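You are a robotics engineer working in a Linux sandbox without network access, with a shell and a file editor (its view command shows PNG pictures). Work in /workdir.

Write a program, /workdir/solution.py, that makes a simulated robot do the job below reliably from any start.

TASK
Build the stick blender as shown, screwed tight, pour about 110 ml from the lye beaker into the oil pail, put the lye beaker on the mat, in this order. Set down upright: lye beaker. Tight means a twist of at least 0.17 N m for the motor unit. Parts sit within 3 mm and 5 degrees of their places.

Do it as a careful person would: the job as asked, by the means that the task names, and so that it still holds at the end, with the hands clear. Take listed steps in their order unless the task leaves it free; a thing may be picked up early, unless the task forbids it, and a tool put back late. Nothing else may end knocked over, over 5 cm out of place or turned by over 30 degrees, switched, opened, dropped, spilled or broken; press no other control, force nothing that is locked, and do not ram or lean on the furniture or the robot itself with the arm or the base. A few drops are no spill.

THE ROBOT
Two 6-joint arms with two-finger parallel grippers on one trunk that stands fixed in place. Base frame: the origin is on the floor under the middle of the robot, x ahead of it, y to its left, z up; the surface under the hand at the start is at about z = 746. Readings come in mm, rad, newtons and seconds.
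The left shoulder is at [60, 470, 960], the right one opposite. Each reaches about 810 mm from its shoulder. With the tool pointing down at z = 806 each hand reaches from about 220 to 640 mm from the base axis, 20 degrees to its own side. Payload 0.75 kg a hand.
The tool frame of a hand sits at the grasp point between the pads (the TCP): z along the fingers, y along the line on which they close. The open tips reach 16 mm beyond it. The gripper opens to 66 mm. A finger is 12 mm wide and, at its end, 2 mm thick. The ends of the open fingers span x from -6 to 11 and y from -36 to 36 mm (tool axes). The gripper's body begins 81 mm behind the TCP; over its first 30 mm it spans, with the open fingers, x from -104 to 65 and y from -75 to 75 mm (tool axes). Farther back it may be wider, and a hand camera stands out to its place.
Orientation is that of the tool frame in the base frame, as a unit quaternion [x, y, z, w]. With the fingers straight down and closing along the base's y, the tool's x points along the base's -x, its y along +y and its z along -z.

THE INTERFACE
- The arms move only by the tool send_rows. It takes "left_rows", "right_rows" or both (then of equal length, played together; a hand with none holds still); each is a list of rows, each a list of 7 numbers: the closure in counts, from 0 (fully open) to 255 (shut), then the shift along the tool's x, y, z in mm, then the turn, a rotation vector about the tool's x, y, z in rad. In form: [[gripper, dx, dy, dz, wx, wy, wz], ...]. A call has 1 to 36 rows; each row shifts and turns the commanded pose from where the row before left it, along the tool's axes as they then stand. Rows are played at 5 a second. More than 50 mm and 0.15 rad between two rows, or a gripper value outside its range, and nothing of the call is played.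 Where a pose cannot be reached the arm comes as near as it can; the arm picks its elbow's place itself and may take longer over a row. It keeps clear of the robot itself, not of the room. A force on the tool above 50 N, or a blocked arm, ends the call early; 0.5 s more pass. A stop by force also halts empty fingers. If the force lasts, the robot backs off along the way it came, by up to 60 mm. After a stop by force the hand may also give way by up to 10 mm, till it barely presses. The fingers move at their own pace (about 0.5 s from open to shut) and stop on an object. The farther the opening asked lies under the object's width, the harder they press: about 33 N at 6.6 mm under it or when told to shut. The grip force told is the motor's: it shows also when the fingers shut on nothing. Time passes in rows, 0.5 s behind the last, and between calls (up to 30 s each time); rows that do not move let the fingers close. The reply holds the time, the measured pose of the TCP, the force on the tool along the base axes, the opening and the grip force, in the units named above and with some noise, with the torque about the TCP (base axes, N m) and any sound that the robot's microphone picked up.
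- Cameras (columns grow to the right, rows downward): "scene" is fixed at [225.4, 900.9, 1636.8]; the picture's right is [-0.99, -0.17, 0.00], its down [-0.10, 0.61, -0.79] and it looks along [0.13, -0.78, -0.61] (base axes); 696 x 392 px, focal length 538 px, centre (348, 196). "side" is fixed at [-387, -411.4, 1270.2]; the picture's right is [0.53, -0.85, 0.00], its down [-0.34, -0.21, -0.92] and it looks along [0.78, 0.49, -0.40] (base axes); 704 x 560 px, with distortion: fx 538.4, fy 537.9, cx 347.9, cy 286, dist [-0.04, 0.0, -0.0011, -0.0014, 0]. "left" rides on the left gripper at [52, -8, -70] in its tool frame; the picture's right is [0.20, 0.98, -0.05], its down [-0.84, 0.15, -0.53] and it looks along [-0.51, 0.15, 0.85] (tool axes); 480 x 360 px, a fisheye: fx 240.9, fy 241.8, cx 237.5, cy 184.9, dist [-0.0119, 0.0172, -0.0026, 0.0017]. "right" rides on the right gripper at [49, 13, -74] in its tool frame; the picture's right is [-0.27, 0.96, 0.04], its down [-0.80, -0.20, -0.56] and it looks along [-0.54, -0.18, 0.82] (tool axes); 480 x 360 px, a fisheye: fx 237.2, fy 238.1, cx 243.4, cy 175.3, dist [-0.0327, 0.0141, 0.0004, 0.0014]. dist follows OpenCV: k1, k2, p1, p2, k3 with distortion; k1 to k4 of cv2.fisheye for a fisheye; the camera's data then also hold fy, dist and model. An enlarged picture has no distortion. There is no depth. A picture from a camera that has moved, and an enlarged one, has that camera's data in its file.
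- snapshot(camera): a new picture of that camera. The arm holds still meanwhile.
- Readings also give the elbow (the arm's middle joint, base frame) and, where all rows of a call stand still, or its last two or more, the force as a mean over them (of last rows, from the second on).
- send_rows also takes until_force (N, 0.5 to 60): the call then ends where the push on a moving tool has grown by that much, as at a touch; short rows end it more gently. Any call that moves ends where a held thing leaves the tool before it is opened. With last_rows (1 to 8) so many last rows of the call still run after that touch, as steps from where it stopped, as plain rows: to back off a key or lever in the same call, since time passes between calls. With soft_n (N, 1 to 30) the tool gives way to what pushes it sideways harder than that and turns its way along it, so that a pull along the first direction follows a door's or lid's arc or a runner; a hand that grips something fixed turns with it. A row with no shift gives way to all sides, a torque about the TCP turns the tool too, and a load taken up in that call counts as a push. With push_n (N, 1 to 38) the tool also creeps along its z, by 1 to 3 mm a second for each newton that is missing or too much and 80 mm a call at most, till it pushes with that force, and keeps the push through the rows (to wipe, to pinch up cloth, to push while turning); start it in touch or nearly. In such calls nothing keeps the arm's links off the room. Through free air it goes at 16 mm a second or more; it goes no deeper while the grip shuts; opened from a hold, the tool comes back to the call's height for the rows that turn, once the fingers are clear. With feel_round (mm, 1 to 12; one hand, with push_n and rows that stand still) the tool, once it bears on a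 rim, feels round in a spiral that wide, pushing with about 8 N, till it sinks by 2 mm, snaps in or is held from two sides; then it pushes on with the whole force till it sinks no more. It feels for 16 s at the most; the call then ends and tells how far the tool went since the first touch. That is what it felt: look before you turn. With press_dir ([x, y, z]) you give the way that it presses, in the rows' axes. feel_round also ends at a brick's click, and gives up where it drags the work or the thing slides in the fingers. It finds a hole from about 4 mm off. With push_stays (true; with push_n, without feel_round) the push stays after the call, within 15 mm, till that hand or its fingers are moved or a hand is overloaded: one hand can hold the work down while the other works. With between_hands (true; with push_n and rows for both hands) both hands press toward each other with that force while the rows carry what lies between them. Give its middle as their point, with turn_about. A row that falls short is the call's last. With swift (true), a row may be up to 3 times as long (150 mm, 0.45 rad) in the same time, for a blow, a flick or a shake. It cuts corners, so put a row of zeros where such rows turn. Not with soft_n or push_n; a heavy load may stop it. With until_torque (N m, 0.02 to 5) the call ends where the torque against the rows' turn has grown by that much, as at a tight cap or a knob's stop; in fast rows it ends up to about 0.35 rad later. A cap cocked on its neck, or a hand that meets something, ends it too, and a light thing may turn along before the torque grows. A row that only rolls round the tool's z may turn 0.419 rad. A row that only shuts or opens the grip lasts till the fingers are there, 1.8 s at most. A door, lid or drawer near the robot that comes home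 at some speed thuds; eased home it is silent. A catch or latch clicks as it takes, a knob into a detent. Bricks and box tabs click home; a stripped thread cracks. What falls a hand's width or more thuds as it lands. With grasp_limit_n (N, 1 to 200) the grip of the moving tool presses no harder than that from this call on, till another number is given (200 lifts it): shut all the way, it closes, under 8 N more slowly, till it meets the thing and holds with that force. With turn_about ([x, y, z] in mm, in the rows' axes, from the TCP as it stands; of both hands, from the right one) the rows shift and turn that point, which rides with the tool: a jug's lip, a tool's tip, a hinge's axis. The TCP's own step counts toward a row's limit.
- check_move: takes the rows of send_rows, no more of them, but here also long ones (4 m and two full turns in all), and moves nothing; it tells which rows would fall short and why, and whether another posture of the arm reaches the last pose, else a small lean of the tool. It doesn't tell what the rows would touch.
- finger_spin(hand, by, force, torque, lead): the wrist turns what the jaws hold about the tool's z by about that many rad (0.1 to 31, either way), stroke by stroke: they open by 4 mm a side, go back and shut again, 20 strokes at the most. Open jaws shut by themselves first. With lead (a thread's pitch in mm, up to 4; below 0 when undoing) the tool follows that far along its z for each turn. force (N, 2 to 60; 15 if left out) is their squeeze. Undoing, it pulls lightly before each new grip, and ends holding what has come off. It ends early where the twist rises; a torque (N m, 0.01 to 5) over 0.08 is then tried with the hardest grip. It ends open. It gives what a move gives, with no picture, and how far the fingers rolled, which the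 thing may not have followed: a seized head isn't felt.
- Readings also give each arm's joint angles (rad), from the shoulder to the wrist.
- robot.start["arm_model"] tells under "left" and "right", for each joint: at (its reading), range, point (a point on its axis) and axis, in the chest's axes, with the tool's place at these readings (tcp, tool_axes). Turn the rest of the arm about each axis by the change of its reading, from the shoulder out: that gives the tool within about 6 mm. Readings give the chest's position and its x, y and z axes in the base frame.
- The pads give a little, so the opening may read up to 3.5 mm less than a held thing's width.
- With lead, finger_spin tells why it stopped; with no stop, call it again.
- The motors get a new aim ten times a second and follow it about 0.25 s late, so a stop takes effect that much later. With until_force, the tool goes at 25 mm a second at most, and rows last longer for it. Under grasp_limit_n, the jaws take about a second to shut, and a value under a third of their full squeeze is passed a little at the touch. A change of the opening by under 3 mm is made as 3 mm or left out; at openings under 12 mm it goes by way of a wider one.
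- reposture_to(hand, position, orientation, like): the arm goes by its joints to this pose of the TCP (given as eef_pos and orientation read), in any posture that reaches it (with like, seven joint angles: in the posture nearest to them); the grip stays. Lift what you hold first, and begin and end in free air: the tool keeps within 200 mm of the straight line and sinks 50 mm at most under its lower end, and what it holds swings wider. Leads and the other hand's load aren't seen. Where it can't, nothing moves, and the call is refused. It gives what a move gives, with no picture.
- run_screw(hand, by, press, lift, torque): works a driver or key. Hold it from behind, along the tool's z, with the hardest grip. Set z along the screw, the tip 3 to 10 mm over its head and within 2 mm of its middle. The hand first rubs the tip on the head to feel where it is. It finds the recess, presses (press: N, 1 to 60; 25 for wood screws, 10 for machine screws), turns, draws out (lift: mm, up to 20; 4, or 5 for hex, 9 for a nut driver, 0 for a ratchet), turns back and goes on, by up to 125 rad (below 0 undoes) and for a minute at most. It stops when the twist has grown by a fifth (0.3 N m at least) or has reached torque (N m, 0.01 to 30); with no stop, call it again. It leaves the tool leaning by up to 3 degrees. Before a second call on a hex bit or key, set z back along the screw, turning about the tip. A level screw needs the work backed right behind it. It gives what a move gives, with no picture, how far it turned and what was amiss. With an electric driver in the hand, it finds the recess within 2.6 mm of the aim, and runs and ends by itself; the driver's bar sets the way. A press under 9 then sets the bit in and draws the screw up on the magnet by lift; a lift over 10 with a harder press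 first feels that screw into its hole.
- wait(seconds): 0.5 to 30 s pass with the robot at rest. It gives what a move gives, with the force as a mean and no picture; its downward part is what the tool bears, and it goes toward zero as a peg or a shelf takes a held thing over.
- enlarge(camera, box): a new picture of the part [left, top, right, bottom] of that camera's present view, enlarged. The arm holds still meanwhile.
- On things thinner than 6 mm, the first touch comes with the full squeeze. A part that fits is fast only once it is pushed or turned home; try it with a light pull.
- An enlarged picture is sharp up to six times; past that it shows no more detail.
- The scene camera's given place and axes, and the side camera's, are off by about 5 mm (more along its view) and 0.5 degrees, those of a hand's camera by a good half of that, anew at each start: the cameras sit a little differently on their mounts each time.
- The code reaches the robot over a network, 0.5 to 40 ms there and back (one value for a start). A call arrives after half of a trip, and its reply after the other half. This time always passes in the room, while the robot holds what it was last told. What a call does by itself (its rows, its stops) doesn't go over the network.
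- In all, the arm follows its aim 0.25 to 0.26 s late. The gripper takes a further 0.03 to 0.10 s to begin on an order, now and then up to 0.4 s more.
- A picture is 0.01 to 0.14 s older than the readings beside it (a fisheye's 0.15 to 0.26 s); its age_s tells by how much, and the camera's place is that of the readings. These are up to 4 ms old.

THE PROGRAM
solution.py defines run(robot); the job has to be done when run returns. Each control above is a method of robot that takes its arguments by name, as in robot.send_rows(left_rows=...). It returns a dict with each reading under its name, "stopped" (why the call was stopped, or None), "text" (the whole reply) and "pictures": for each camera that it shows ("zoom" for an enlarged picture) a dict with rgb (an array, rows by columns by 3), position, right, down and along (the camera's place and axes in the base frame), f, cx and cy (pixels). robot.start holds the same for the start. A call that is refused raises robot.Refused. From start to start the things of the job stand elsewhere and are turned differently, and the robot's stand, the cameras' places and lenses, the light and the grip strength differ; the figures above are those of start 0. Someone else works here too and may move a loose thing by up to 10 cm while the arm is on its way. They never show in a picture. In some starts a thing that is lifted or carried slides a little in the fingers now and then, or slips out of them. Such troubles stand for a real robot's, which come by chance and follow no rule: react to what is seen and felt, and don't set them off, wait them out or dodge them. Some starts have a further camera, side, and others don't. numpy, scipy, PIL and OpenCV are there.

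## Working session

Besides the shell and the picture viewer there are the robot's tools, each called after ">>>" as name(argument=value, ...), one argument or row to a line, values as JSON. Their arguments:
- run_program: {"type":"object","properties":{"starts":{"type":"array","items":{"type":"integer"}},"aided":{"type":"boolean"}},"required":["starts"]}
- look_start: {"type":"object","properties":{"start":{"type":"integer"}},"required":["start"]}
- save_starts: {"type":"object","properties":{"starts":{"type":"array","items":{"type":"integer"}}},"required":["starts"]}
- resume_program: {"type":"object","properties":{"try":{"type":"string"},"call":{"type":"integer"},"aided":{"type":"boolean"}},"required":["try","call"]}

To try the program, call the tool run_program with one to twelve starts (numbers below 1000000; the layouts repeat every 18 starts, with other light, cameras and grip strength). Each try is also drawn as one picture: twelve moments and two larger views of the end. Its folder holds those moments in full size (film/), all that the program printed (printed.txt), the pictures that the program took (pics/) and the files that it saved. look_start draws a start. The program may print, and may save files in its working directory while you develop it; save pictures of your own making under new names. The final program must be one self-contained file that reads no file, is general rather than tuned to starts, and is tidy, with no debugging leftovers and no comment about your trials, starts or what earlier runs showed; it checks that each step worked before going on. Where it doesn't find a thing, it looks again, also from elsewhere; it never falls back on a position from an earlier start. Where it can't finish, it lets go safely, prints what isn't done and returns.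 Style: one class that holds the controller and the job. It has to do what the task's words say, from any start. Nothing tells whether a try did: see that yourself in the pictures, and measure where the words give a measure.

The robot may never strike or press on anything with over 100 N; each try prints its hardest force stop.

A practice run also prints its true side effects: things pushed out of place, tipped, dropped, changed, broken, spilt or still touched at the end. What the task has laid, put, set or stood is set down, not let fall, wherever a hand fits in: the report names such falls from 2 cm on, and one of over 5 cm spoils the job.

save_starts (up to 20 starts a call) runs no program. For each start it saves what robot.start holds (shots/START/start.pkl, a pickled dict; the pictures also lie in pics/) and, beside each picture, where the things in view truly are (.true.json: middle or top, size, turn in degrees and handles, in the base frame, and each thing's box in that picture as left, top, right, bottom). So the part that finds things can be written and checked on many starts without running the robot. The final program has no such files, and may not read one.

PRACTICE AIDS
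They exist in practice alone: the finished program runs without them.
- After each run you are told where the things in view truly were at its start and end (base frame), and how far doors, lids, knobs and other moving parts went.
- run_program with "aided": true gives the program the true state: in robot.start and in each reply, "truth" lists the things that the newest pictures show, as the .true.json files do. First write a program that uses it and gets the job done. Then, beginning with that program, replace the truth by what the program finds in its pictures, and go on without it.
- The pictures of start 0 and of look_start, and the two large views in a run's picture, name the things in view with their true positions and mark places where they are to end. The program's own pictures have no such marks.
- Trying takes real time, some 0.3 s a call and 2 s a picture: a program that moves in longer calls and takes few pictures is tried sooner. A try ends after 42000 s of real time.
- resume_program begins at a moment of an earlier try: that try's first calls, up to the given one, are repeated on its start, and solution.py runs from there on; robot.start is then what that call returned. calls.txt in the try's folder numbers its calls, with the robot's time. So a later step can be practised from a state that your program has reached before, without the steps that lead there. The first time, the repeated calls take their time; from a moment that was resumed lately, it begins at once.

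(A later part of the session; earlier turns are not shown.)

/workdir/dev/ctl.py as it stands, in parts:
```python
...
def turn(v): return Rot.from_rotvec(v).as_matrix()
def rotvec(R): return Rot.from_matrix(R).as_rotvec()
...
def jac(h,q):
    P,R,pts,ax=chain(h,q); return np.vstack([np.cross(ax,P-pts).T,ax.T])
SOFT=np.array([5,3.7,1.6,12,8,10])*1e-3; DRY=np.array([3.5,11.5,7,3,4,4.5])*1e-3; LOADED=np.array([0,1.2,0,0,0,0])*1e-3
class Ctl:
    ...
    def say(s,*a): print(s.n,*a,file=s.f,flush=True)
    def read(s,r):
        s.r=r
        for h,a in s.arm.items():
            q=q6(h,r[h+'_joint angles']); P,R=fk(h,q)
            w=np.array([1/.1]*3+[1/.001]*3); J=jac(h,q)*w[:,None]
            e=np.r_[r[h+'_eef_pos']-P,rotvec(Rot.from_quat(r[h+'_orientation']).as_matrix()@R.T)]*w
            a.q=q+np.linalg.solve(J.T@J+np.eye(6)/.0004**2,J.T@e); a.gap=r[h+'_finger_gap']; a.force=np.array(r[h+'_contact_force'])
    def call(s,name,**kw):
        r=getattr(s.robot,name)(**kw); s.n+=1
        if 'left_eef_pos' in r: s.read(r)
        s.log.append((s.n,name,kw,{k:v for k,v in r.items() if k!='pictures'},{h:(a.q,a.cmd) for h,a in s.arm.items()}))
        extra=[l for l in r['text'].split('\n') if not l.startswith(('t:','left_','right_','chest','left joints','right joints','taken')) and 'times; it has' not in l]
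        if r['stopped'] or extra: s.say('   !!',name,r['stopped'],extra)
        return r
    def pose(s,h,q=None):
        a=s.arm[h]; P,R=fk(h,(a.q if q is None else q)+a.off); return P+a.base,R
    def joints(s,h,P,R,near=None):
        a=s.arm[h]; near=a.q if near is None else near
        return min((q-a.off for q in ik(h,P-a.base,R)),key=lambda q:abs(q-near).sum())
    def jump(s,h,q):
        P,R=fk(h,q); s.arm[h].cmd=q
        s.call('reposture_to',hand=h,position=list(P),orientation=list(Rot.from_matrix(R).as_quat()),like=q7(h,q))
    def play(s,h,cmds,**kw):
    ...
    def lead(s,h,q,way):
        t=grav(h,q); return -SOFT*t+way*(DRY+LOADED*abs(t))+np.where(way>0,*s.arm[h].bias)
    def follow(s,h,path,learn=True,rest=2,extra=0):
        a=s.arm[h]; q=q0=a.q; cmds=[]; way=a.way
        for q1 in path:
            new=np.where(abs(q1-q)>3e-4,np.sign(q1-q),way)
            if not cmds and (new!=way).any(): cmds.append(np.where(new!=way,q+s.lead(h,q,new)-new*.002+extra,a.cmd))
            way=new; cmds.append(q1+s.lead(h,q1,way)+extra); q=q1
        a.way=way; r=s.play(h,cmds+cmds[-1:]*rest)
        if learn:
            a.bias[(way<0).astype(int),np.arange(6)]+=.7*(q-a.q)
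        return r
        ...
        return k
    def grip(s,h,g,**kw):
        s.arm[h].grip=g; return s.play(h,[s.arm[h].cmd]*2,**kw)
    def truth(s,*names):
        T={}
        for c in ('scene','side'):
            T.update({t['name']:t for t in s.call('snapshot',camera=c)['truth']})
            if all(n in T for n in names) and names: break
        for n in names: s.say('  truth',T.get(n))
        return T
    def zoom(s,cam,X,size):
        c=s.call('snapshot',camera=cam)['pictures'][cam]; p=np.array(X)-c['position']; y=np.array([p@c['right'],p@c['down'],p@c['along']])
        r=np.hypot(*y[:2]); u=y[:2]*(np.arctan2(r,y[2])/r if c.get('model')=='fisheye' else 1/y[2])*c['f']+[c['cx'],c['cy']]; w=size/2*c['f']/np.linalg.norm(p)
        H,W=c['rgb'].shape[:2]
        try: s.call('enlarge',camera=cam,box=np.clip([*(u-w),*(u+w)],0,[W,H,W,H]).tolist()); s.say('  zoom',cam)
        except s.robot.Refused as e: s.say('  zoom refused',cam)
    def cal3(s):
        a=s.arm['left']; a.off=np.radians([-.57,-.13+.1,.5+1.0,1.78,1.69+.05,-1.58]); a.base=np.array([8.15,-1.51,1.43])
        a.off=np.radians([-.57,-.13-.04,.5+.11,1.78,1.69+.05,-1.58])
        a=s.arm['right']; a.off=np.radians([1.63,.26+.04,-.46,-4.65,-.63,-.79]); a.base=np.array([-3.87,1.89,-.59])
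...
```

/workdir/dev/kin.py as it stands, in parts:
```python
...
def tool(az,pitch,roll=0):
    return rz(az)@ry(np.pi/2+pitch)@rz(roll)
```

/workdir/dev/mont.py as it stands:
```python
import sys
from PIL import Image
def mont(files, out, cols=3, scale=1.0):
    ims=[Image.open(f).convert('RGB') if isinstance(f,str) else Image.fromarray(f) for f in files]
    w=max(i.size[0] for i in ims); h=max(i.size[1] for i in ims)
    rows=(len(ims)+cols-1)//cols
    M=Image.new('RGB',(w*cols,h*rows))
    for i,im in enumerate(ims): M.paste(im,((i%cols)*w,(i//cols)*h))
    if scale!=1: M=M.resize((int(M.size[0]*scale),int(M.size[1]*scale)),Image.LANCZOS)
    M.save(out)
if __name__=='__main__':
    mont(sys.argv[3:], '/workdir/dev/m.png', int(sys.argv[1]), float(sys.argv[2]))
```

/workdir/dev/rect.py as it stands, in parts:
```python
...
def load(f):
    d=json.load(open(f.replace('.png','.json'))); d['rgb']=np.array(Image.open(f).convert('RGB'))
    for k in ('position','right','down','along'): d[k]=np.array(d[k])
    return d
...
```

```bash
cd /workdir
python3 - <<'E'
import json
T=json.load(open('/workdir/shots/3/pics/000_scene.true.json'))
for t in (T if isinstance(T,list) else T['things']): print(t)
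E
cd dev && python3 - <<'E'
import re
s=open('ctl.py').read()
a=s.index("    def follow("); b=s.index("    def grip(")
s=s[:a]+'''    def follow(s,h,path,learn=True,rest=1,force=None,**kw):
        a=s.arm[h]; q=q0=a.q; cmds=[]; way=a.way
        for q1 in path:
            extra=0 if force is None else SOFT*(jac(h,q1)[:3].T@force)/1e3
            new=np.where(abs(q1-q)>6e-4,np.sign(q1-q),way)
            if not cmds and (new!=way).any(): cmds.append(np.where(new!=way,q+s.lead(h,q,new)-new*.002+extra,a.cmd))
            way=new; cmds.append(q1+s.lead(h,q1,way)+extra); q=np.where(abs(q1-q)>6e-4,q1,q)
        a.way=way; r=s.play(h,cmds+cmds[-1:]*rest,**kw)
        if learn:
            a.bias[(way<0).astype(int),np.arange(6)]+=.45*np.clip(path[-1]-a.q,-.015,.015)
        return r
    def line(s,h,P,R,step=15,**kw):
        P0,R0=s.pose(h); w=rotvec(R@R0.T); L=max(np.linalg.norm(P-P0),200*np.linalg.norm(w))
        d=[0.]; 
        while d[-1]+min(step,2+d[-1])<L: d.append(d[-1]+min(step,2+d[-1]))
        path=[s.arm[h].q]
        for k in 1-np.array(d[::-1])/L: path.append(s.joints(h,P0+(P-P0)*k,turn(w*k)@R0,path[-1]))
        return s.follow(h,path[1:],**kw)
    def go(s,h,P,R,near=None):
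        q=s.joints(h,P,R,near); a=s.arm[h]; a.way=np.sign(q-a.q); s.jump(h,q+s.lead(h,q,a.way))
    def err(s,h,P,R,pt=np.zeros(3)):
        P0,R0=s.pose(h); return P0+R0@pt-P-R@pt,np.degrees(rotvec(R0@R.T))
    def settle(s,h,P,R,pt=np.zeros(3),tol=.5,n=10,verbose=True):
        E=[]
        for k in range(n):
            e=s.err(h,P,R,pt); E.append(np.linalg.norm(e[0][:2]))
            if E[-1]<tol and abs(e[0][2])<2*tol+.5 and np.linalg.norm(e[1])<1: break
            s.line(h,P,R)
        if verbose: s.say('  settle',np.array(E),*s.err(h,P,R,pt),'q4 %.2f'%s.arm[h].q[4])
        return k
'''+s[b:]
open('ctl.py','w').write(s)
E
cat > e6.py <<'E'
Z=np.array([0,0,1.]); JIG=np.array([441.76,82.82,749])
def best_az(c,h,Ps,pitch,pref=None,roll=0):
    best=[]
    for az in np.radians(np.arange(-180,180,5)):
        try: Q=np.array([c.joints(h,P,tool(az,pitch,roll),np.array([0,0,1.5,0,1,0])) for P in Ps])
        except ValueError: continue
        cost=(np.maximum(.8-abs(Q[:,4]),0)**2).sum()*10+(Q[:,3]**2).sum()*.1+(np.maximum(Q[:,2]-2.5,0)**2).sum()*10
        if pref is not None: cost+=(az-pref)**2*3
        best.append((cost,az))
    return min(best)[1]
def pick(c,h,foot,height,pitch,pref=None,lift=60):
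    P=np.array(foot)+Z*height; R=tool(best_az(c,h,[P,P+Z*lift],pitch,pref),pitch); A=P-R[:,2]*55
    c.go(h,np.array([*A[:2],1080]),R); c.line(h,A,R,step=25); c.line(h,P,R,step=10); c.settle(h,P,R,tol=.8)
    for g in range(40,256,43): c.arm[h].grip=g; c.play(h,[c.arm[h].cmd])
    c.say('gripped',c.arm[h].gap,c.r[h+'_gripper_force'],*c.err(h,P,R))
    P0,R0=c.pose(h); pt=R0.T@(np.array(foot)-P0); up=R0.T@Z
    c.line(h,P+Z*lift,R,step=10); c.call('snapshot',camera=h)
    return pt,up
def upright(R,up):
    w=np.cross(R@up,Z); return turn(w)@R
def lower(c,h,foot,R,pt,start,over=3,step=2):
    P=foot-R@pt; c.line(h,P+Z*start,R,step=10); c.settle(h,P+Z*start,R,pt)
    z=start
    while z>-over-6:
        z-=step; c.line(h,P+Z*z,R,learn=False); e=c.err(h,P,R,pt); c.say('  lower',z,*e,c.arm[h].force)
        if e[0][2]-z>over: break
def release(c,h,back=60):
    P,R=c.pose(h); g0=255*(1-c.arm[h].gap/66)
    for g in (g0-15,g0-50,0): c.arm[h].grip=max(0,g); c.play(h,[c.arm[h].cmd]*2)
    c.call('snapshot',camera=h)
    c.line(h,P-R[:,2]*back,R,step=10,learn=False); P=c.pose(h)[0]; c.line(h,np.array([*P[:2],max(1060,P[2]+5)]),R,step=25)
def show(c,z,size=260):
    for cam in('side','right'): c.zoom(cam,JIG+Z*z,size)
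def job(c):
    c.cal3(); h='left'; a=c.arm[h]
    c.go('right',np.array([400,-110,960.]),tool(1.35,0.9))
    pt,up=pick(c,h,[270,382,749],120,1.0)
    foot=JIG+Z*24; R=upright(tool(best_az(c,h,[foot+Z*120],1.0,-1.2),1.0),up)
    P0,R0=c.pose(h); c.line(h,P0+Z*70,R0); c.go(h,foot-R@pt+Z*100,R); c.line(h,foot-R@pt+Z*12,R); show(c,80); c.truth('beater rod')
    lower(c,h,foot,R,pt,10); show(c,30,100); release(c,h); show(c,80); c.truth('beater rod')
    c.say('MARK shaft')
    pt,up=pick(c,h,[263,10,749],65,.75,-1.6,lift=200)
    foot=JIG+Z*16; R=upright(tool(best_az(c,h,[foot+Z*65,foot+Z*230],.75,-1.3),.75),up)
    c.go(h,foot-R@pt+Z*200,R); c.line(h,foot-R@pt+Z*165,R); c.settle(h,foot-R@pt+Z*165,R,pt); show(c,170,340); c.truth('blender shaft','beater rod')
    lower(c,h,foot,R,pt,160,step=4,over=4); show(c,90); release(c,h); show(c,90); c.truth('blender shaft','beater rod')
    c.say('MARK coupling')
E
cd .. && cat dev/kin.py dev/ctl.py dev/e6.py > solution.py
```

```text
{'name': 'beater rod', 'centre': [270.0, 382.0, 822.0], 'size': [32.0, 32.0, 146.0], 'yaw': 62.0, 'tilt': 0, 'foot_top_z': [749.0, 895.0], 'box': [177, 278, 210, 325]}
{'name': 'blender shaft', 'centre': [263.0, 10.0, 819.0], 'size': [60.0, 60.0, 140.0], 'yaw': -174.0, 'tilt': 0, 'foot_top_z': [749.0, 889.0], 'box': [356, 186, 386, 246]}
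{'name': 'drive coupling', 'centre': [425.0, 392.0, 759.0], 'size': [20.0, 20.0, 20.0], 'yaw': 95.0, 'tilt': 0, 'foot_top_z': [749.0, 769.0], 'box': [164, 250, 176, 263]}
{'name': 'motor unit', 'centre': [454.0, 273.0, 776.0], 'size': [54.0, 54.0, 125.0], 'yaw': -17.0, 'tilt': 90, 'foot_top_z': [749.0, 803.0], 'box': [202, 186, 233, 248]}
{'name': 'battery pack', 'centre': [300.0, 90.0, 773.0], 'size': [54.0, 54.0, 48.0], 'yaw': -52.0, 'tilt': 0, 'foot_top_z': [749.0, 797.0], 'box': [314, 216, 341, 246]}
{'name': 'lye beaker', 'centre': [345.0, -174.0, 797.0], 'size': [57.0, 56.0, 95.0], 'yaw': 52.0, 'tilt': 0, 'foot_top_z': [749.0, 844.0], 'box': [405, 138, 437, 184]}
{'name': 'oil pail', 'centre': [483.0, -119.0, 797.0], 'size': [148.0, 148.0, 95.0], 'yaw': 90.0, 'tilt': 0, 'foot_top_z': [749.0, 845.0], 'box': [334, 99, 398, 167]}
{'name': 'mat', 'top': [520.0, -259.0, 752.0], 'size': [130.0, 130.0], 'yaw': -80.0}
```

>>> run_program(
  starts=[3],
  aided=true,
)

```text
start 3: the program ran to its end; ended at 135 s after 124 calls; force stops 0; side effects: none; picture: runs/009_start3/film.png
truly, at the start (base frame, mm): beater rod middle [270.0, 382.0, 822.0], turned 62.0 degrees; blender shaft middle [263.0, 10.0, 819.0], turned -174.0 degrees; drive coupling middle [425.0, 392.0, 759.0], turned 95.0 degrees; motor unit middle [454.0, 273.0, 776.0], turned -17.0 degrees; battery pack middle [300.0, 90.0, 773.0], turned -52.0 degrees; lye beaker middle [345.0, -174.0, 797.0], turned 52.0 degrees; oil pail middle [483.0, -119.0, 797.0], turned 90.0 degrees; mat top [520.0, -259.0, 752.0], turned -80.0 degrees
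truly, at the end (base frame, mm): beater rod middle [442.0, 83.0, 846.0], turned -158.0 degrees; blender shaft middle [443.0, 83.0, 835.0], turned -151.0 degrees; drive coupling middle [425.0, 392.0, 759.0], turned 95.0 degrees; motor unit middle [454.0, 273.0, 776.0], turned -17.0 degrees; battery pack middle [300.0, 90.0, 773.0], turned -52.0 degrees; lye beaker middle [345.0, -174.0, 797.0], turned 52.0 degrees; oil pail middle [483.0, -119.0, 797.0], turned 90.0 degrees; mat top [520.0, -259.0, 752.0], turned -80.0 degrees; leaflet middle [740.0, 91.0, 878.0], turned -73.0 degrees
```

```bash
cd /workdir && cut -c1-170 runs/009_start3/log.txt; ls runs/009_start3/pics/*.png | xargs -n1 basename | tr '\n' ' '; python3 dev/mont.py 4 0.55 runs/009_start3/pics/*zoom.png
```

```text
4   settle [0.63] [ 0.14  0.62 -0.33] [-0.05 -0.09 -0.09] q4 1.33
10 gripped 6.5 32.6 [-0.29  1.41 -1.66] [0.37 0.06 0.2 ]
17   zoom side
19   zoom right
20   truth {'name': 'beater rod', 'centre': [443.0, 82.0, 859.0], 'size': [32.0, 32.0, 146.0], 'yaw': -160.0, 'tilt': 0, 'foot_top_z': [785.0, 932.0]}
21   settle [0.45] [-0.39 -0.22 -0.84] [ 0.02  0.18 -0.32] q4 0.71
22   lower 8 [0.05 0.81 9.36] [ 0.2   0.17 -0.08] [12.6 -7.8 -3.3]
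23   lower 6 [0.4  0.06 7.73] [ 0.18  0.11 -0.04] [2.9 0.3 4.1]
24   lower 4 [-0.49  0.24  5.  ] [ 0.26  0.1  -0.04] [ 3.6 -0.2  5.2]
25   lower 2 [-0.68  0.59  2.39] [ 0.31  0.19 -0.32] [-1.7 -0.1  3.6]
26   lower 0 [0.38 0.56 1.56] [ 0.24  0.03 -0.4 ] [ 1.6 -1.2  4.8]
27   lower -2 [0.98 0.19 0.25] [ 0.19 -0.07 -0.2 ] [ 2.4 -1.5  6. ]
28   lower -4 [ 1.17 -1.16  0.27] [-0.15 -0.09 -0.03] [ 1.7 -0.1  7.9]
30   zoom side
32   zoom right
40   zoom side
42   zoom right
43   truth {'name': 'beater rod', 'centre': [442.0, 83.0, 846.0], 'size': [32.0, 32.0, 146.0], 'yaw': -160.0, 'tilt': 0, 'foot_top_z': [773.0, 919.0]}
43 MARK shaft
47   settle [1.39 0.34] [ 0.08  0.33 -0.88] [0.21 0.18 0.07] q4 0.65
53 gripped 22.7 31.9 [ 0.47 -0.64 -1.02] [ 0.26 -0.15  0.17]
57   settle [0.07] [ 0.06 -0.03 -0.99] [ 0.24  0.29 -0.09] q4 0.92
59   zoom side
61   zoom right
62   truth {'name': 'blender shaft', 'centre': [443.0, 82.0, 999.0], 'size': [60.0, 60.0, 140.0], 'yaw': -154.0, 'tilt': 0, 'foot_top_z': [929.0, 1070.0]}
62   truth {'name': 'beater rod', 'centre': [442.0, 83.0, 846.0], 'size': [32.0, 32.0, 146.0], 'yaw': -160.0, 'tilt': 0, 'foot_top_z': [773.0, 919.0]}
67   settle [1.44 0.56 1.18 0.81 0.3 ] [-0.02 -0.3  -0.31] [-0.09 -0.14 -0.11] q4 0.90
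68   lower 156 [ -0.18  -0.5  156.39] [-0.15  0.05 -0.03] [ 0.3 -1.5  2.9]
69   lower 152 [ -0.66  -0.5  151.9 ] [-0.18  0.1  -0.  ] [ 0.6 -0.4  4.4]
70   lower 148 [ -0.4   -0.69 148.23] [-0.22  0.07 -0.1 ] [ 1.3 -0.5  3.1]
71   lower 144 [  0.07  -0.4  144.15] [-0.08  0.03 -0.06] [1.6 0.2 3.1]
72   lower 140 [ -0.12   0.53 141.18] [ 0.06 -0.03 -0.  ] [ 1.6 -0.1  4.6]
73   lower 136 [ -0.31   0.57 135.63] [0.1  0.06 0.04] [-0.3  0.8  3.1]
74   lower 132 [ -0.67   0.35 132.71] [-0.   -0.03 -0.1 ] [ 1.7 -1.6  3.6]
75   lower 128 [ -0.81   0.56 127.9 ] [ 0.06  0.08 -0.17] [-0.7  0.4  3.6]
76   lower 124 [ -0.46  -0.03 124.95] [-0.08  0.01 -0.16] [ 1.4 -1.   3.3]
77   lower 120 [ -0.77  -0.02 120.58] [-0.08  0.02 -0.09] [ 1.7 -0.3  3.7]
78   lower 116 [ -0.38   0.14 116.82] [-0.17  0.06 -0.17] [ 1.  -0.9  4.2]
79   lower 112 [ -0.85  -0.83 112.82] [-0.16 -0.02  0.03] [ 1.9 -1.1  4.6]
80   lower 108 [ -0.12  -0.09 109.23] [ 0.01 -0.02  0.2 ] [1.5 0.6 3.9]
81   lower 104 [ -0.22   0.44 105.89] [ 0.06 -0.15  0.2 ] [ 1.9 -1.4  4.8]
82   lower 100 [ -1.11   0.65 100.61] [ 0.04 -0.09  0.09] [ 0.2 -0.1  2.6]
83   lower 96 [-0.21 -0.35 97.76] [-0.21 -0.02  0.14] [-8.9  5.7  0.6]
84   lower 92 [ 0.23  0.55 92.6 ] [ 0.01 -0.02  0.3 ] [ 2.1 -1.   3.6]
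85   lower 88 [-0.44  0.67 88.62] [-0.02 -0.05  0.19] [ 1.1 -0.5  3.8]
86   lower 84 [-0.71  0.57 85.31] [ 0.04 -0.1  -0.19] [-10.5   6.    1.5]
87   lower 80 [-0.34  0.32 80.56] [-0.15 -0.   -0.02] [0.4 0.  2.8]
88   lower 76 [-0.78 -0.02 77.55] [ 0.01 -0.1   0.2 ] [2.3 0.2 3.5]
89   lower 72 [ 0.61 -0.61 74.04] [-0.33 -0.06  0.14] [-8.   5.   1.7]
90   lower 68 [-1.05 -0.22 69.28] [-0.16 -0.07 -0.01] [ 2.8 -0.2  4. ]
91   lower 64 [ 0.17 -0.19 65.93] [ 0.   -0.12  0.15] [-9.   5.5  1.6]
92   lower 60 [-0.17 -0.18 60.64] [-0.25  0.05  0.12] [1.2 0.6 3. ]
93   lower 56 [-0.35 -0.65 57.67] [-0.24  0.02  0.13] [2.5 0.  3.1]
94   lower 52 [-0.72 -1.09 52.71] [-0.15 -0.09  0.02] [ 2.4 -0.6  3.8]
95   lower 48 [-0.39 -0.29 48.51] [ 0.1  -0.1  -0.04] [-0.3  0.1  2.6]
96   lower 44 [-0.61 -0.86 45.44] [-0.02 -0.16 -0.03] [ 1.6 -0.9  3.7]
97   lower 40 [-0.63 -0.38 40.46] [-0.05 -0.22 -0.  ] [ 1.5 -0.7  3.1]
98   lower 36 [-0.3  -0.34 36.53] [-0.07  0.19  0.21] [-10.5   5.8   1.1]
99   lower 32 [-0.35  0.14 32.82] [0.02 0.11 0.2 ] [ 1.  -0.6  3. ]
100   lower 28 [ 0.2  -0.08 30.02] [-0.09  0.01  0.29] [ 2.1 -0.6  3.8]
101   lower 24 [ 0.43  0.5  26.4 ] [ 0.07 -0.03  0.39] [-10.2   6.    1.9]
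102   lower 20 [ 0.28  0.42 22.12] [0.11 0.13 0.34] [-8.1  5.5  2.9]
103   lower 16 [-0.34  0.76 16.77] [0.17 0.09 0.15] [-0.7 -0.5  2.9]
104   lower 12 [ 0.3  -0.25 13.5 ] [-0.21 -0.03  0.09] [-8.4  5.7  3. ]
105   lower 8 [ 0.35 -0.49  8.98] [0.01 0.09 0.08] [-10.5   7.6   1.9]
106   lower 4 [-1.18 -0.66  5.15] [ 0.08 -0.01 -0.09] [ 2.1 -0.1  3.1]
107   lower 0 [-0.82 -0.58  2.14] [0.01 0.24 0.08] [-5.4  5.1  5. ]
108   lower -4 [-0.92 -0.63 -0.06] [-0.03  0.23  0.22] [-0.7  0.8  6.9]
109   lower -8 [-0.08 -2.8   0.47] [-0.74  0.38  0.65] [-13.2  11.1  12.8]
111   zoom side
113   zoom right
121   zoom side
123   zoom right
124   truth {'name': 'blender shaft', 'centre': [443.0, 83.0, 835.0], 'size': [60.0, 60.0, 140.0], 'yaw': -151.0, 'tilt': 0, 'foot_top_z': [765.0, 905.0]}
124   truth {'name': 'beater rod', 'centre': [442.0, 83.0, 846.0], 'size': [32.0, 32.0, 146.0], 'yaw': -158.0, 'tilt': 0, 'foot_top_z': [773.0, 919.0]}
124 MARK coupling
000_left.png 000_right.png 000_scene.png 000_side.png 015_left.png 020_side.png 021_zoom.png 022_right.png 023_zoom.png 024_scene.png 034_side.png 035_zoom.png 036_right.png 037_zoom.png 042_left.png 046_side.png 047_zoom.png 048_right.png 049_zoom.png 050_scene.png 065_left.png 068_side.png 069_zoom.png 070_right.png 071_zoom.png 072_scene.png 129_side.png 130_zoom.png 131_right.png 132_zoom.png 137_left.png 141_side.png 142_zoom.png 143_right.png 144_zoom.png 145_scene.png 
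```

View /workdir/dev/m.png

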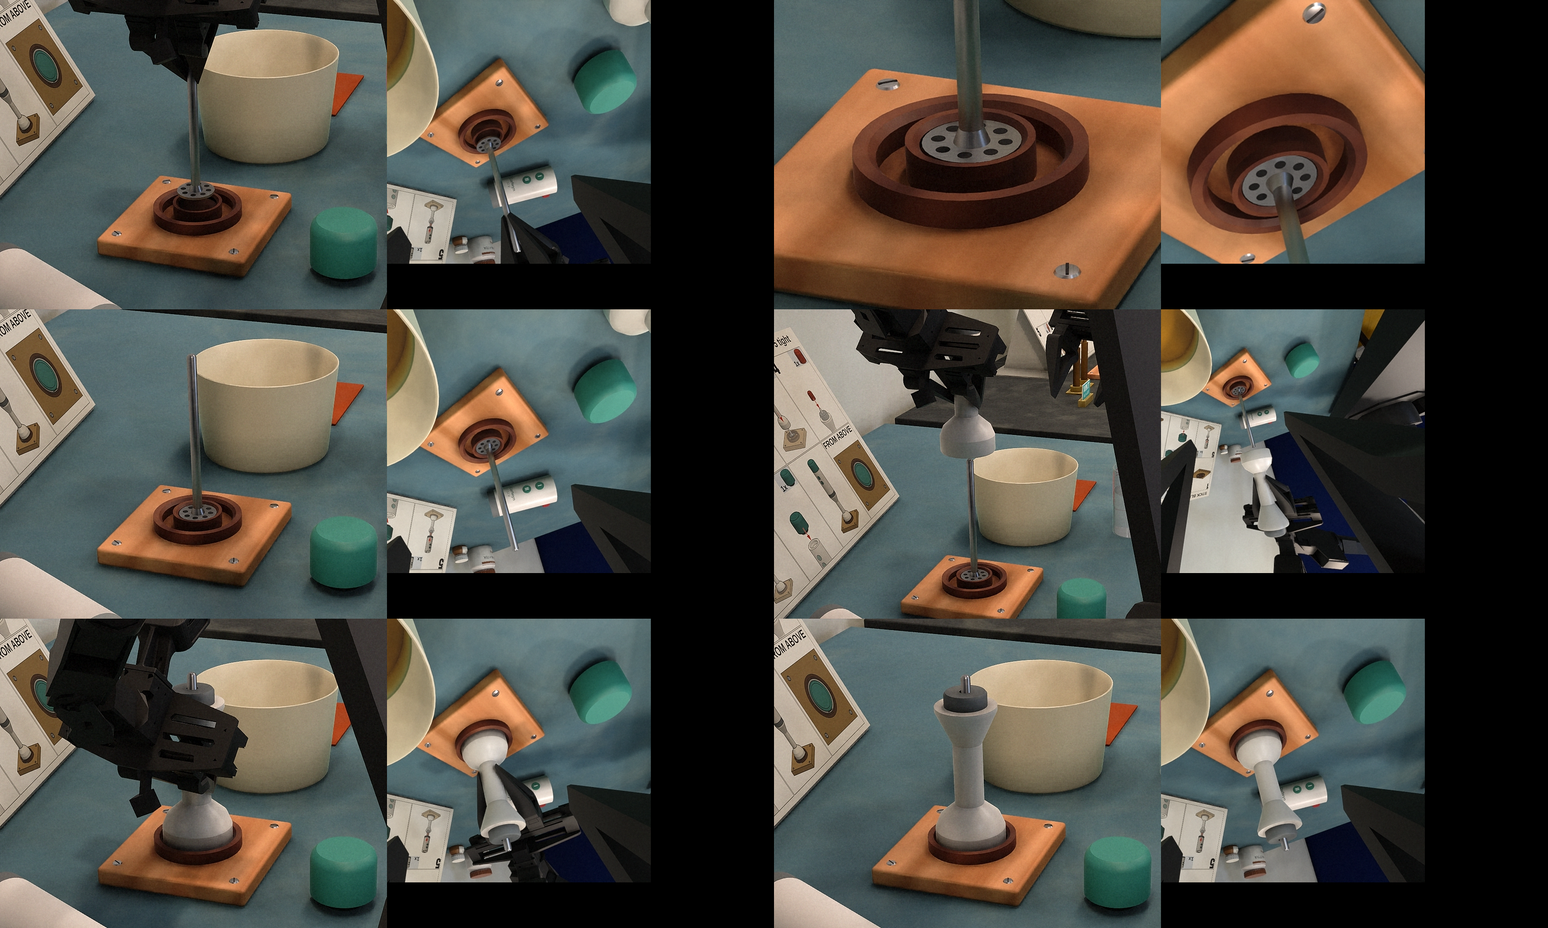

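```bash
cd /workdir && tail -3 runs/009_start3/calls.txt | cut -c1-200 && cd dev && python3 - <<'E'
s=open('e6.py').read(); open('lib6.py','w').write(s[:s.index('def job')])
E
cat > e7.py <<'E'
def press(c,h,foot,R,pt,forces):
    P=foot-R@pt
    for F in forces:
        P0=c.pose(h)[0]; c.line(h,np.array([*P[:2],P0[2]-1.5]),R,learn=False,force=-Z*F); c.say('  press',F,*c.err(h,P,R,pt),c.arm[h].force,c.arm[h].gap)
def job(c):
    c.cal3(); h='left'; a=c.arm[h]
    c.go('right',np.array([410,-60,1000.]),tool(1.35,0.8))
    pt,up=pick(c,h,[425,392,749],19.5,1.1,lift=220); c.truth('drive coupling')
    foot=JIG+Z*156; R=upright(tool(best_az(c,h,[foot+Z*20],1.1,-1.3),1.1),up)
    c.go(h,foot-R@pt+Z*70,R); c.line(h,foot-R@pt+Z*20,R); show(c,170,100); c.truth('drive coupling')
    lower(c,h,foot,R,pt,18); show(c,170,100);  c.truth('drive coupling')
    press(c,h,foot,R,pt,[4,8,12,16,20,24,28,14,0]); show(c,170,100); c.truth('drive coupling','beater rod','blender shaft')
    release(c,h); show(c,170,100); c.truth('drive coupling','beater rod','blender shaft')
E
cd .. && cat dev/kin.py dev/ctl.py dev/lib6.py dev/e7.py > solution.py
```

```text
122 134.9 s snapshot
123 135.0 s enlarge
124 135.0 s snapshot
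```

>>> resume_program(
  try="009_start3",
  call=124,
  aided=true,
)

```text
start 3: the program crashed; ended at 136 s after 1 calls; force stops 0; side effects: none; picture: runs/010_start3/film.png
truly, at the start (base frame, mm): beater rod middle [270.0, 382.0, 822.0], turned 62.0 degrees; blender shaft middle [263.0, 10.0, 819.0], turned -174.0 degrees; drive coupling middle [425.0, 392.0, 759.0], turned 95.0 degrees; motor unit middle [454.0, 273.0, 776.0], turned -17.0 degrees; battery pack middle [300.0, 90.0, 773.0], turned -52.0 degrees; lye beaker middle [345.0, -174.0, 797.0], turned 52.0 degrees; oil pail middle [483.0, -119.0, 797.0], turned 90.0 degrees; mat top [520.0, -259.0, 752.0], turned -80.0 degrees
truly, at the end (base frame, mm): beater rod middle [442.0, 83.0, 846.0], turned -158.0 degrees; blender shaft middle [443.0, 83.0, 835.0], turned -151.0 degrees; drive coupling middle [425.0, 392.0, 759.0], turned 95.0 degrees; motor unit middle [454.0, 273.0, 776.0], turned -17.0 degrees; battery pack middle [300.0, 90.0, 773.0], turned -52.0 degrees; lye beaker middle [345.0, -174.0, 797.0], turned 52.0 degrees; oil pail middle [483.0, -119.0, 797.0], turned 90.0 degrees; mat top [520.0, -259.0, 752.0], turned -80.0 degrees; leaflet middle [740.0, 91.0, 878.0], turned -73.0 degrees
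Traceback (most recent call last):
  File "solution.py", line 143, in run
    try: job(c)
         ~~~^^^
  File "solution.py", line 185, in job
    pt,up=pick(c,h,[425,392,749],19.5,1.1,lift=220); c.truth('drive coupling')
          ~~~~^^^^^^^^^^^^^^^^^^^^^^^^^^^^^^^^^^^^^
  File "solution.py", line 157, in pick
    c.go(h,np.array([*A[:2],1080]),R); c.line(h,A,R,step=25); c.line(h,P,R,step=10); c.settle(h,P,R,tol=.8)
    ~~~~^^^^^^^^^^^^^^^^^^^^^^^^^^^^^
  File "solution.py", line 110, in go
    q=s.joints(h,P,R,near); a=s.arm[h]; a.way=np.sign(q-a.q); s.jump(h,q+s.lead(h,q,a.way))
  File "solution.py", line 76, in joints
    return min((q-a.off for q in ik(h,P-a.base,R)),key=lambda q:abs(q-near).sum())
ValueError: min() iterable argument is empty
```

```bash
cd /workdir && R=$(ls -d runs/* | tail -1); cut -c1-170 $R/log.txt; python3 dev/mont.py 4 0.5 $R/pics/*zoom.png; tail -1 $R/calls.txt
```

```text
125 136.0 s reposture_toTraceback (most recent call last):
  File "/workdir/dev/mont.py", line 12, in <module>
    mont(sys.argv[3:], '/workdir/dev/m.png', int(sys.argv[1]), float(sys.argv[2]))
    ~~~~^^^^^^^^^^^^^^^^^^^^^^^^^^^^^^^^^^^^^^^^^^^^^^^^^^^^^^^^^^^^^^^^^^^^^^^^^^
  File "/workdir/dev/mont.py", line 4, in mont
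    ims=[Image.open(f).convert('RGB') if isinstance(f,str) else Image.fromarray(f) for f in files]
         ~~~~~~~~~~^^^
    fp = builtins.open(filename, "rb")
FileNotFoundError: [Errno 2] No such file or directory: 'runs/010_start3/pics/*zoom.png'
```

View /workdir/dev/m.png

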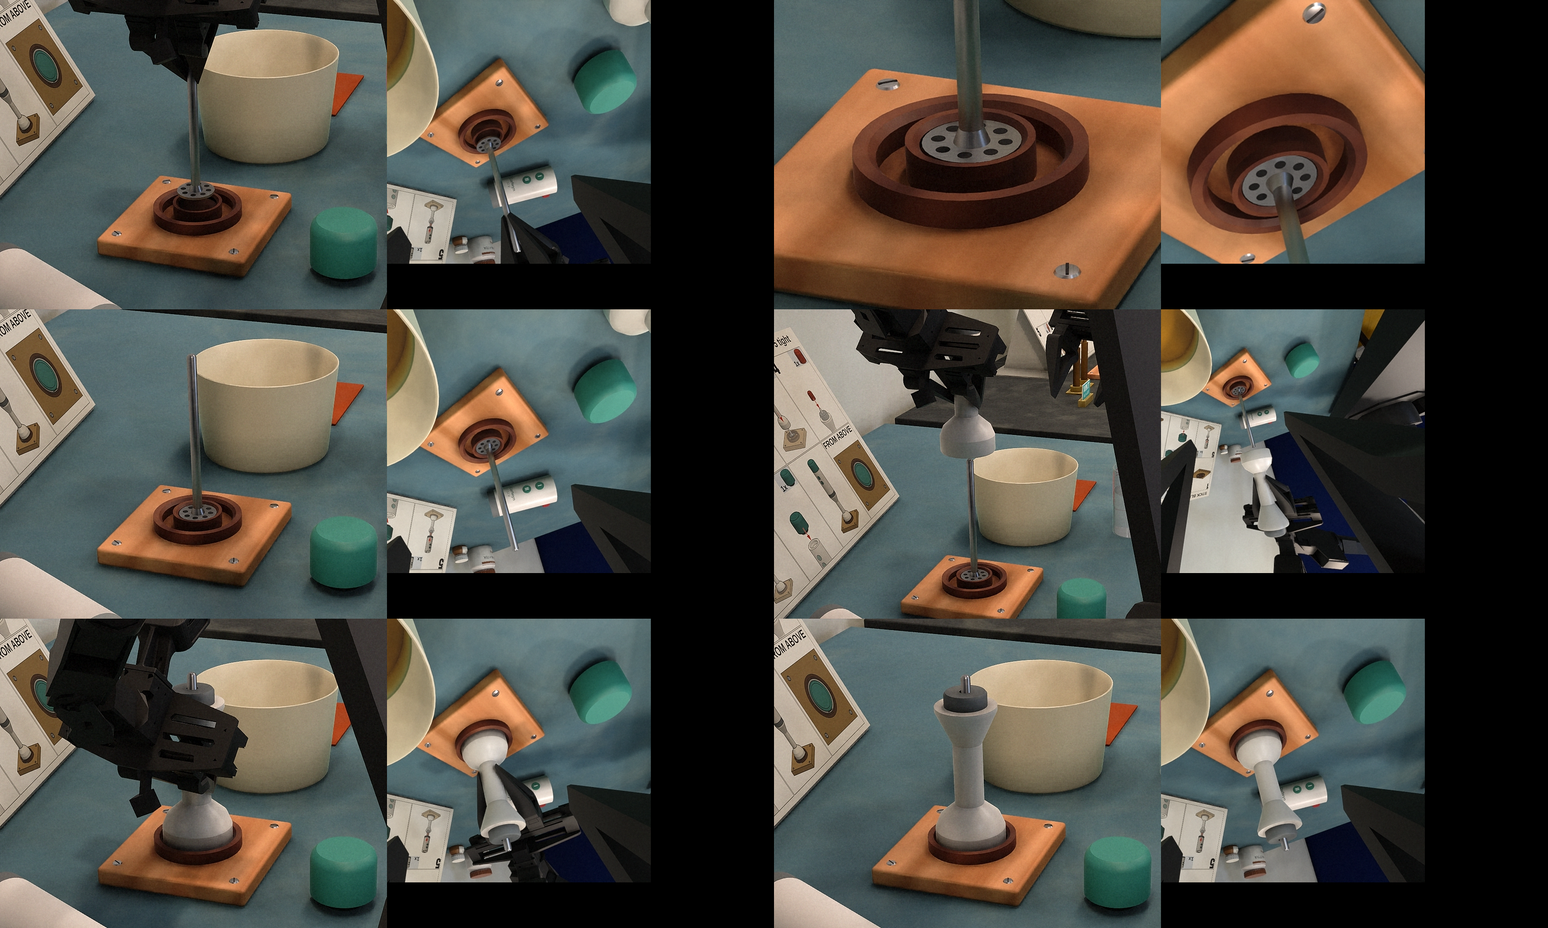

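```bash
cd /workdir && sed -i 's/best_az(c,h,\[P,P+Z\*lift\],pitch,pref)/best_az(c,h,[P,P+Z*lift,np.array([*P[:2],1050])],pitch,pref)/; s/\*A\[:2\],1080/*A[:2],1030/' dev/lib6.py && sed -i 's/19.5,1.1,lift=220/19.5,1.1,-.7,lift=220/' dev/e7.py && cat dev/kin.py dev/ctl.py dev/lib6.py dev/e7.py > solution.py
cat > dev/last.sh <<'E'
cd /workdir; R=$(ls -d runs/* | tail -1); cut -c1-170 $R/log.txt | grep -v ' zoom ' | sed "s/'size.*'yaw'/yaw/; s/{'name'://"; python3 dev/mont.py ${1:-4} ${2:-0.5} $R/pics/*zoom.png; tail -1 $R/calls.txt
E
```

```text
(no output)
```

>>> resume_program(
  try="009_start3",
  call=124,
  aided=true,
)

```text
start 3: the program ran to its end; ended at 184 s after 55 calls; force stops 0; side effects: none; picture: runs/011_start3/film.png
truly, at the start (base frame, mm): beater rod middle [270.0, 382.0, 822.0], turned 62.0 degrees; blender shaft middle [263.0, 10.0, 819.0], turned -174.0 degrees; drive coupling middle [425.0, 392.0, 759.0], turned 95.0 degrees; motor unit middle [454.0, 273.0, 776.0], turned -17.0 degrees; battery pack middle [300.0, 90.0, 773.0], turned -52.0 degrees; lye beaker middle [345.0, -174.0, 797.0], turned 52.0 degrees; oil pail middle [483.0, -119.0, 797.0], turned 90.0 degrees; mat top [520.0, -259.0, 752.0], turned -80.0 degrees
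truly, at the end (base frame, mm): beater rod middle [442.0, 83.0, 846.0], turned -158.0 degrees; blender shaft middle [441.0, 83.0, 835.0], turned -151.0 degrees; drive coupling middle [348.0, 424.0, 759.0], turned 62.0 degrees; motor unit middle [454.0, 273.0, 776.0], turned -17.0 degrees; battery pack middle [300.0, 90.0, 773.0], turned -52.0 degrees; lye beaker middle [345.0, -174.0, 797.0], turned 52.0 degrees; oil pail middle [483.0, -119.0, 797.0], turned 90.0 degrees; mat top [520.0, -259.0, 752.0], turned -80.0 degrees; leaflet middle [740.0, 91.0, 878.0], turned -73.0 degrees
```

```bash
bash /workdir/dev/last.sh
```

```text
4   settle [0.78] [-0.67 -0.4   0.39] [-0.06 -0.09  0.01] q4 0.53
10 gripped 0.0 26.0 [ 0.84 -0.74 -0.42] [-0.03 -0.16 -0.28]
13   truth  'drive coupling', 'centre': [348.0, 424.0, 759.0], yaw: 62.0, 'tilt': 0, 'foot_top_z': [749.0, 769.0]}
20   truth  'drive coupling', 'centre': [348.0, 424.0, 759.0], yaw: 62.0, 'tilt': 0, 'foot_top_z': [749.0, 769.0]}
21   settle [0.45] [-0.3  -0.34 -0.74] [ 0.04 -0.14  0.03] q4 0.85
22   lower 16 [-0.67 -0.52 15.69] [-0.14  0.09 -0.13] [-1.9  0.6  2.6]
23   lower 14 [-0.35  0.31 14.09] [-0.04 -0.    0.18] [ 3.3 -2.5  5.9]
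24   lower 12 [-0.04  0.19 14.07] [-0.07 -0.08  0.21] [-2.4  2.9  5.7]
25   lower 10 [ 0.94 -0.67 14.13] [-0.33 -0.33  0.31] [ 3.  -2.   8.2]
30   truth  'drive coupling', 'centre': [348.0, 424.0, 759.0], yaw: 62.0, 'tilt': 0, 'foot_top_z': [749.0, 769.0]}
31   press 4 [ 0.59 -0.44 14.02] [-0.23 -0.19 -0.14] [-10.3   6.6   3.1] 0.0
32   press 8 [ 0.2  -0.06 13.51] [-0.07  0.05 -0.09] [ 2.6 -1.5 11.9] 0.0
33   press 12 [ 0.74 -0.62 13.66] [-0.2  -0.09  0.07] [ 2.5 -1.4 16.5] 0.0
34   press 16 [ 0.74 -0.5  13.52] [-0.12 -0.01  0.42] [ 2.3 -0.1 19.9] 0.0
35   press 20 [ 0.66 -0.57 13.43] [-0.07 -0.13  0.13] [-2.6  4.  19.6] 0.0
36   press 24 [ 0.89 -1.14 13.28] [-0.43 -0.19 -0.07] [ 7.9 -4.9 29.7] 0.0
37   press 28 [ 0.11  0.12 13.02] [-0.08  0.17  0.15] [-2.3  3.9 29.9] 0.0
38   press 14 [ 0.38 -0.15 13.37] [-0.02 -0.06  0.13] [-1.3  1.9 19.2] 0.0
39   press 0 [ 1.04 -2.02 14.17] [-0.53 -0.32  0.1 ] [ 7.1 -4.   9.1] 0.0
44   truth  'drive coupling', 'centre': [348.0, 424.0, 759.0], yaw: 62.0, 'tilt': 0, 'foot_top_z': [749.0, 769.0]}
44   truth  'beater rod', 'centre': [443.0, 82.0, 846.0], yaw: -158.0, 'tilt': 1, 'foot_top_z': [773.0, 920.0]}
44   truth  'blender shaft', 'centre': [443.0, 82.0, 835.0], yaw: -151.0, 'tilt': 1, 'foot_top_z': [765.0, 906.0]}
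55   truth  'drive coupling', 'centre': [348.0, 424.0, 759.0], yaw: 62.0, 'tilt': 0, 'foot_top_z': [749.0, 769.0]}
55   truth  'beater rod', 'centre': [442.0, 83.0, 846.0], yaw: -158.0, 'tilt': 0, 'foot_top_z': [773.0, 919.0]}
55   truth  'blender shaft', 'centre': [441.0, 83.0, 835.0], yaw: -151.0, 'tilt': 0, 'foot_top_z': [765.0, 905.0]}
179 183.7 s snapshot
```

```bash
cd /workdir
cd dev && python3 - <<'E'
s=open('lib6.py').read()
a=s.index('def pick'); b=s.index('def upright')
s=s[:a]+'''def shut(c,h):
    for g in range(40,256,43): c.arm[h].grip=g; c.play(h,[c.arm[h].cmd])
def pick(c,h,name,height,pitch,pref=None,lift=60):
    foot=None
    while True:
        t=c.truth(name)[name]; f=np.array([*t['centre'][:2],t['foot_top_z'][0]])
        if foot is not None and np.linalg.norm(f-foot)<2: break
        foot=f; P=foot+Z*height; R=tool(best_az(c,h,[P,P+Z*lift,np.array([*P[:2],1050])],pitch,pref),pitch); A=P-R[:,2]*55
        c.go(h,np.array([*A[:2],1030]),R,np.array([0,0,1.5,0,1,0])); c.line(h,A,R,step=25)
    c.line(h,P,R,step=10); c.settle(h,P,R,tol=.8); shut(c,h)
    c.say('gripped',c.arm[h].gap,c.r[h+'_gripper_force'],*c.err(h,P,R))
    P0,R0=c.pose(h); pt=R0.T@(np.array(foot)-P0); up=R0.T@Z; pt[1]=0
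    c.line(h,P+Z*lift,R,step=10); c.call('snapshot',camera=h)
    return pt,up
'''+s[b:]
e=open('e7.py').read(); open('lib6.py','w').write(s+e[:e.index('def job')])
open('e7.py','w').write(e[e.index('def job'):].replace('[425,392,749]',"'drive coupling'"))
E
cd .. && cat dev/kin.py dev/ctl.py dev/lib6.py dev/e7.py > solution.py
```

```text
(no output)
```

>>> resume_program(
  try="009_start3",
  call=124,
  aided=true,
)

```text
start 3: the program ran to its end; ended at 192 s after 63 calls; force stops 0; side effects: none; picture: runs/012_start3/film.png
truly, at the start (base frame, mm): beater rod middle [270.0, 382.0, 822.0], turned 62.0 degrees; blender shaft middle [263.0, 10.0, 819.0], turned -174.0 degrees; drive coupling middle [425.0, 392.0, 759.0], turned 95.0 degrees; motor unit middle [454.0, 273.0, 776.0], turned -17.0 degrees; battery pack middle [300.0, 90.0, 773.0], turned -52.0 degrees; lye beaker middle [345.0, -174.0, 797.0], turned 52.0 degrees; oil pail middle [483.0, -119.0, 797.0], turned 90.0 degrees; mat top [520.0, -259.0, 752.0], turned -80.0 degrees
truly, at the end (base frame, mm): beater rod middle [442.0, 83.0, 846.0], turned -159.0 degrees; blender shaft middle [442.0, 83.0, 835.0], turned -151.0 degrees; drive coupling middle [442.0, 83.0, 920.0], turned 40.0 degrees; motor unit middle [454.0, 273.0, 776.0], turned -17.0 degrees; battery pack middle [300.0, 90.0, 773.0], turned -52.0 degrees; lye beaker middle [345.0, -174.0, 797.0], turned 52.0 degrees; oil pail middle [483.0, -119.0, 797.0], turned 90.0 degrees; mat top [520.0, -259.0, 752.0], turned -80.0 degrees; leaflet middle [740.0, 91.0, 878.0], turned -73.0 degrees
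```

```bash
bash /workdir/dev/last.sh
```

```text
2   truth  'drive coupling', 'centre': [425.0, 392.0, 759.0], yaw: 95.0, 'tilt': 0, 'foot_top_z': [749.0, 769.0]}
5   truth  'drive coupling', 'centre': [348.0, 424.0, 759.0], yaw: 62.0, 'tilt': 0, 'foot_top_z': [749.0, 769.0]}
8   truth  'drive coupling', 'centre': [348.0, 424.0, 759.0], yaw: 62.0, 'tilt': 0, 'foot_top_z': [749.0, 769.0]}
9   settle [0.74] [-0.68 -0.27  0.6 ] [ 0.07 -0.07 -0.02] q4 0.42
15 gripped 18.3 32.9 [ 0.8  -0.01 -0.04] [ 0.47 -0.07 -0.31]
18   truth  'drive coupling', 'centre': [348.0, 427.0, 978.0], yaw: 61.0, 'tilt': 0, 'foot_top_z': [968.0, 989.0]}
25   truth  'drive coupling', 'centre': [443.0, 84.0, 936.0], yaw: 46.0, 'tilt': 1, 'foot_top_z': [926.0, 946.0]}
28   settle [0.4  0.85 0.12] [-0.11 -0.04 -0.57] [0.05 0.13 0.1 ] q4 0.86
29   lower 16 [ 0.09 -0.03 16.4 ] [0.08 0.12 0.1 ] [ 1.1 -0.8  5.2]
30   lower 14 [ 0.67  0.31 14.41] [ 0.2   0.11 -0.03] [-0.4 -0.2  3.6]
31   lower 12 [ 1.24  0.14 13.02] [ 0.12 -0.04  0.11] [ 2.  -0.9  5.4]
32   lower 10 [ 1.25 -0.7  12.03] [ 0.02 -0.2   0.16] [ 2.6 -0.6  6.4]
33   lower 8 [ 1.12 -0.89 11.43] [-0.24 -0.18  0.08] [ 2.5 -3.3  7.6]
38   truth  'drive coupling', 'centre': [443.0, 83.0, 927.0], yaw: 46.0, 'tilt': 1, 'foot_top_z': [917.0, 937.0]}
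39   press 4 [ 0.45 -0.8  10.47] [-0.34  0.01  0.12] [ 3.2 -3.3 10. ] 18.3
40   press 8 [-0.96 -0.28  9.45] [-0.19  0.34  0.02] [-3.7  3.   9.4] 18.1
41   press 12 [-0.16 -1.02  9.19] [-0.35  0.14 -0.05] [ 2.8 -2.3 15. ] 18.1
42   press 16 [ 0.24 -0.62  7.56] [-0.22 -0.08 -0.03] [ 1.4 -1.1 17.5] 17.8
43    !! send_rows None ['heard: snap']
43   press 20 [-0.66  0.19  3.84] [ 0.25  0.23 -0.19] [-5.6  4.7 15.5] 17.8
44   press 24 [ 0.49 -1.97  3.42] [-0.39 -0.03  0.07] [ 8.  -5.9 27.6] 17.8
45   press 28 [-0.17  0.52  3.73] [ 0.06 -0.14  0.  ] [ 9.  -7.6 17.4] 17.8
46   press 14 [ 1.36 -0.01  3.68] [-0.09 -0.26  0.01] [-8.5  6.6 13.1] 17.8
47   press 0 [ 1.91 -1.44  4.21] [-0.22 -0.24  0.02] [ 3.  -1.7  8.3] 17.8
52   truth  'drive coupling', 'centre': [444.0, 82.0, 920.0], yaw: 40.0, 'tilt': 1, 'foot_top_z': [910.0, 931.0]}
52   truth  'beater rod', 'centre': [443.0, 83.0, 846.0], yaw: -159.0, 'tilt': 1, 'foot_top_z': [773.0, 920.0]}
52   truth  'blender shaft', 'centre': [443.0, 83.0, 835.0], yaw: -151.0, 'tilt': 0, 'foot_top_z': [765.0, 905.0]}
63   truth  'drive coupling', 'centre': [442.0, 83.0, 920.0], yaw: 40.0, 'tilt': 1, 'foot_top_z': [910.0, 930.0]}
63   truth  'beater rod', 'centre': [442.0, 83.0, 846.0], yaw: -159.0, 'tilt': 0, 'foot_top_z': [773.0, 919.0]}
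63   truth  'blender shaft', 'centre': [442.0, 83.0, 835.0], yaw: -151.0, 'tilt': 0, 'foot_top_z': [765.0, 905.0]}
187 192.0 s snapshot
```

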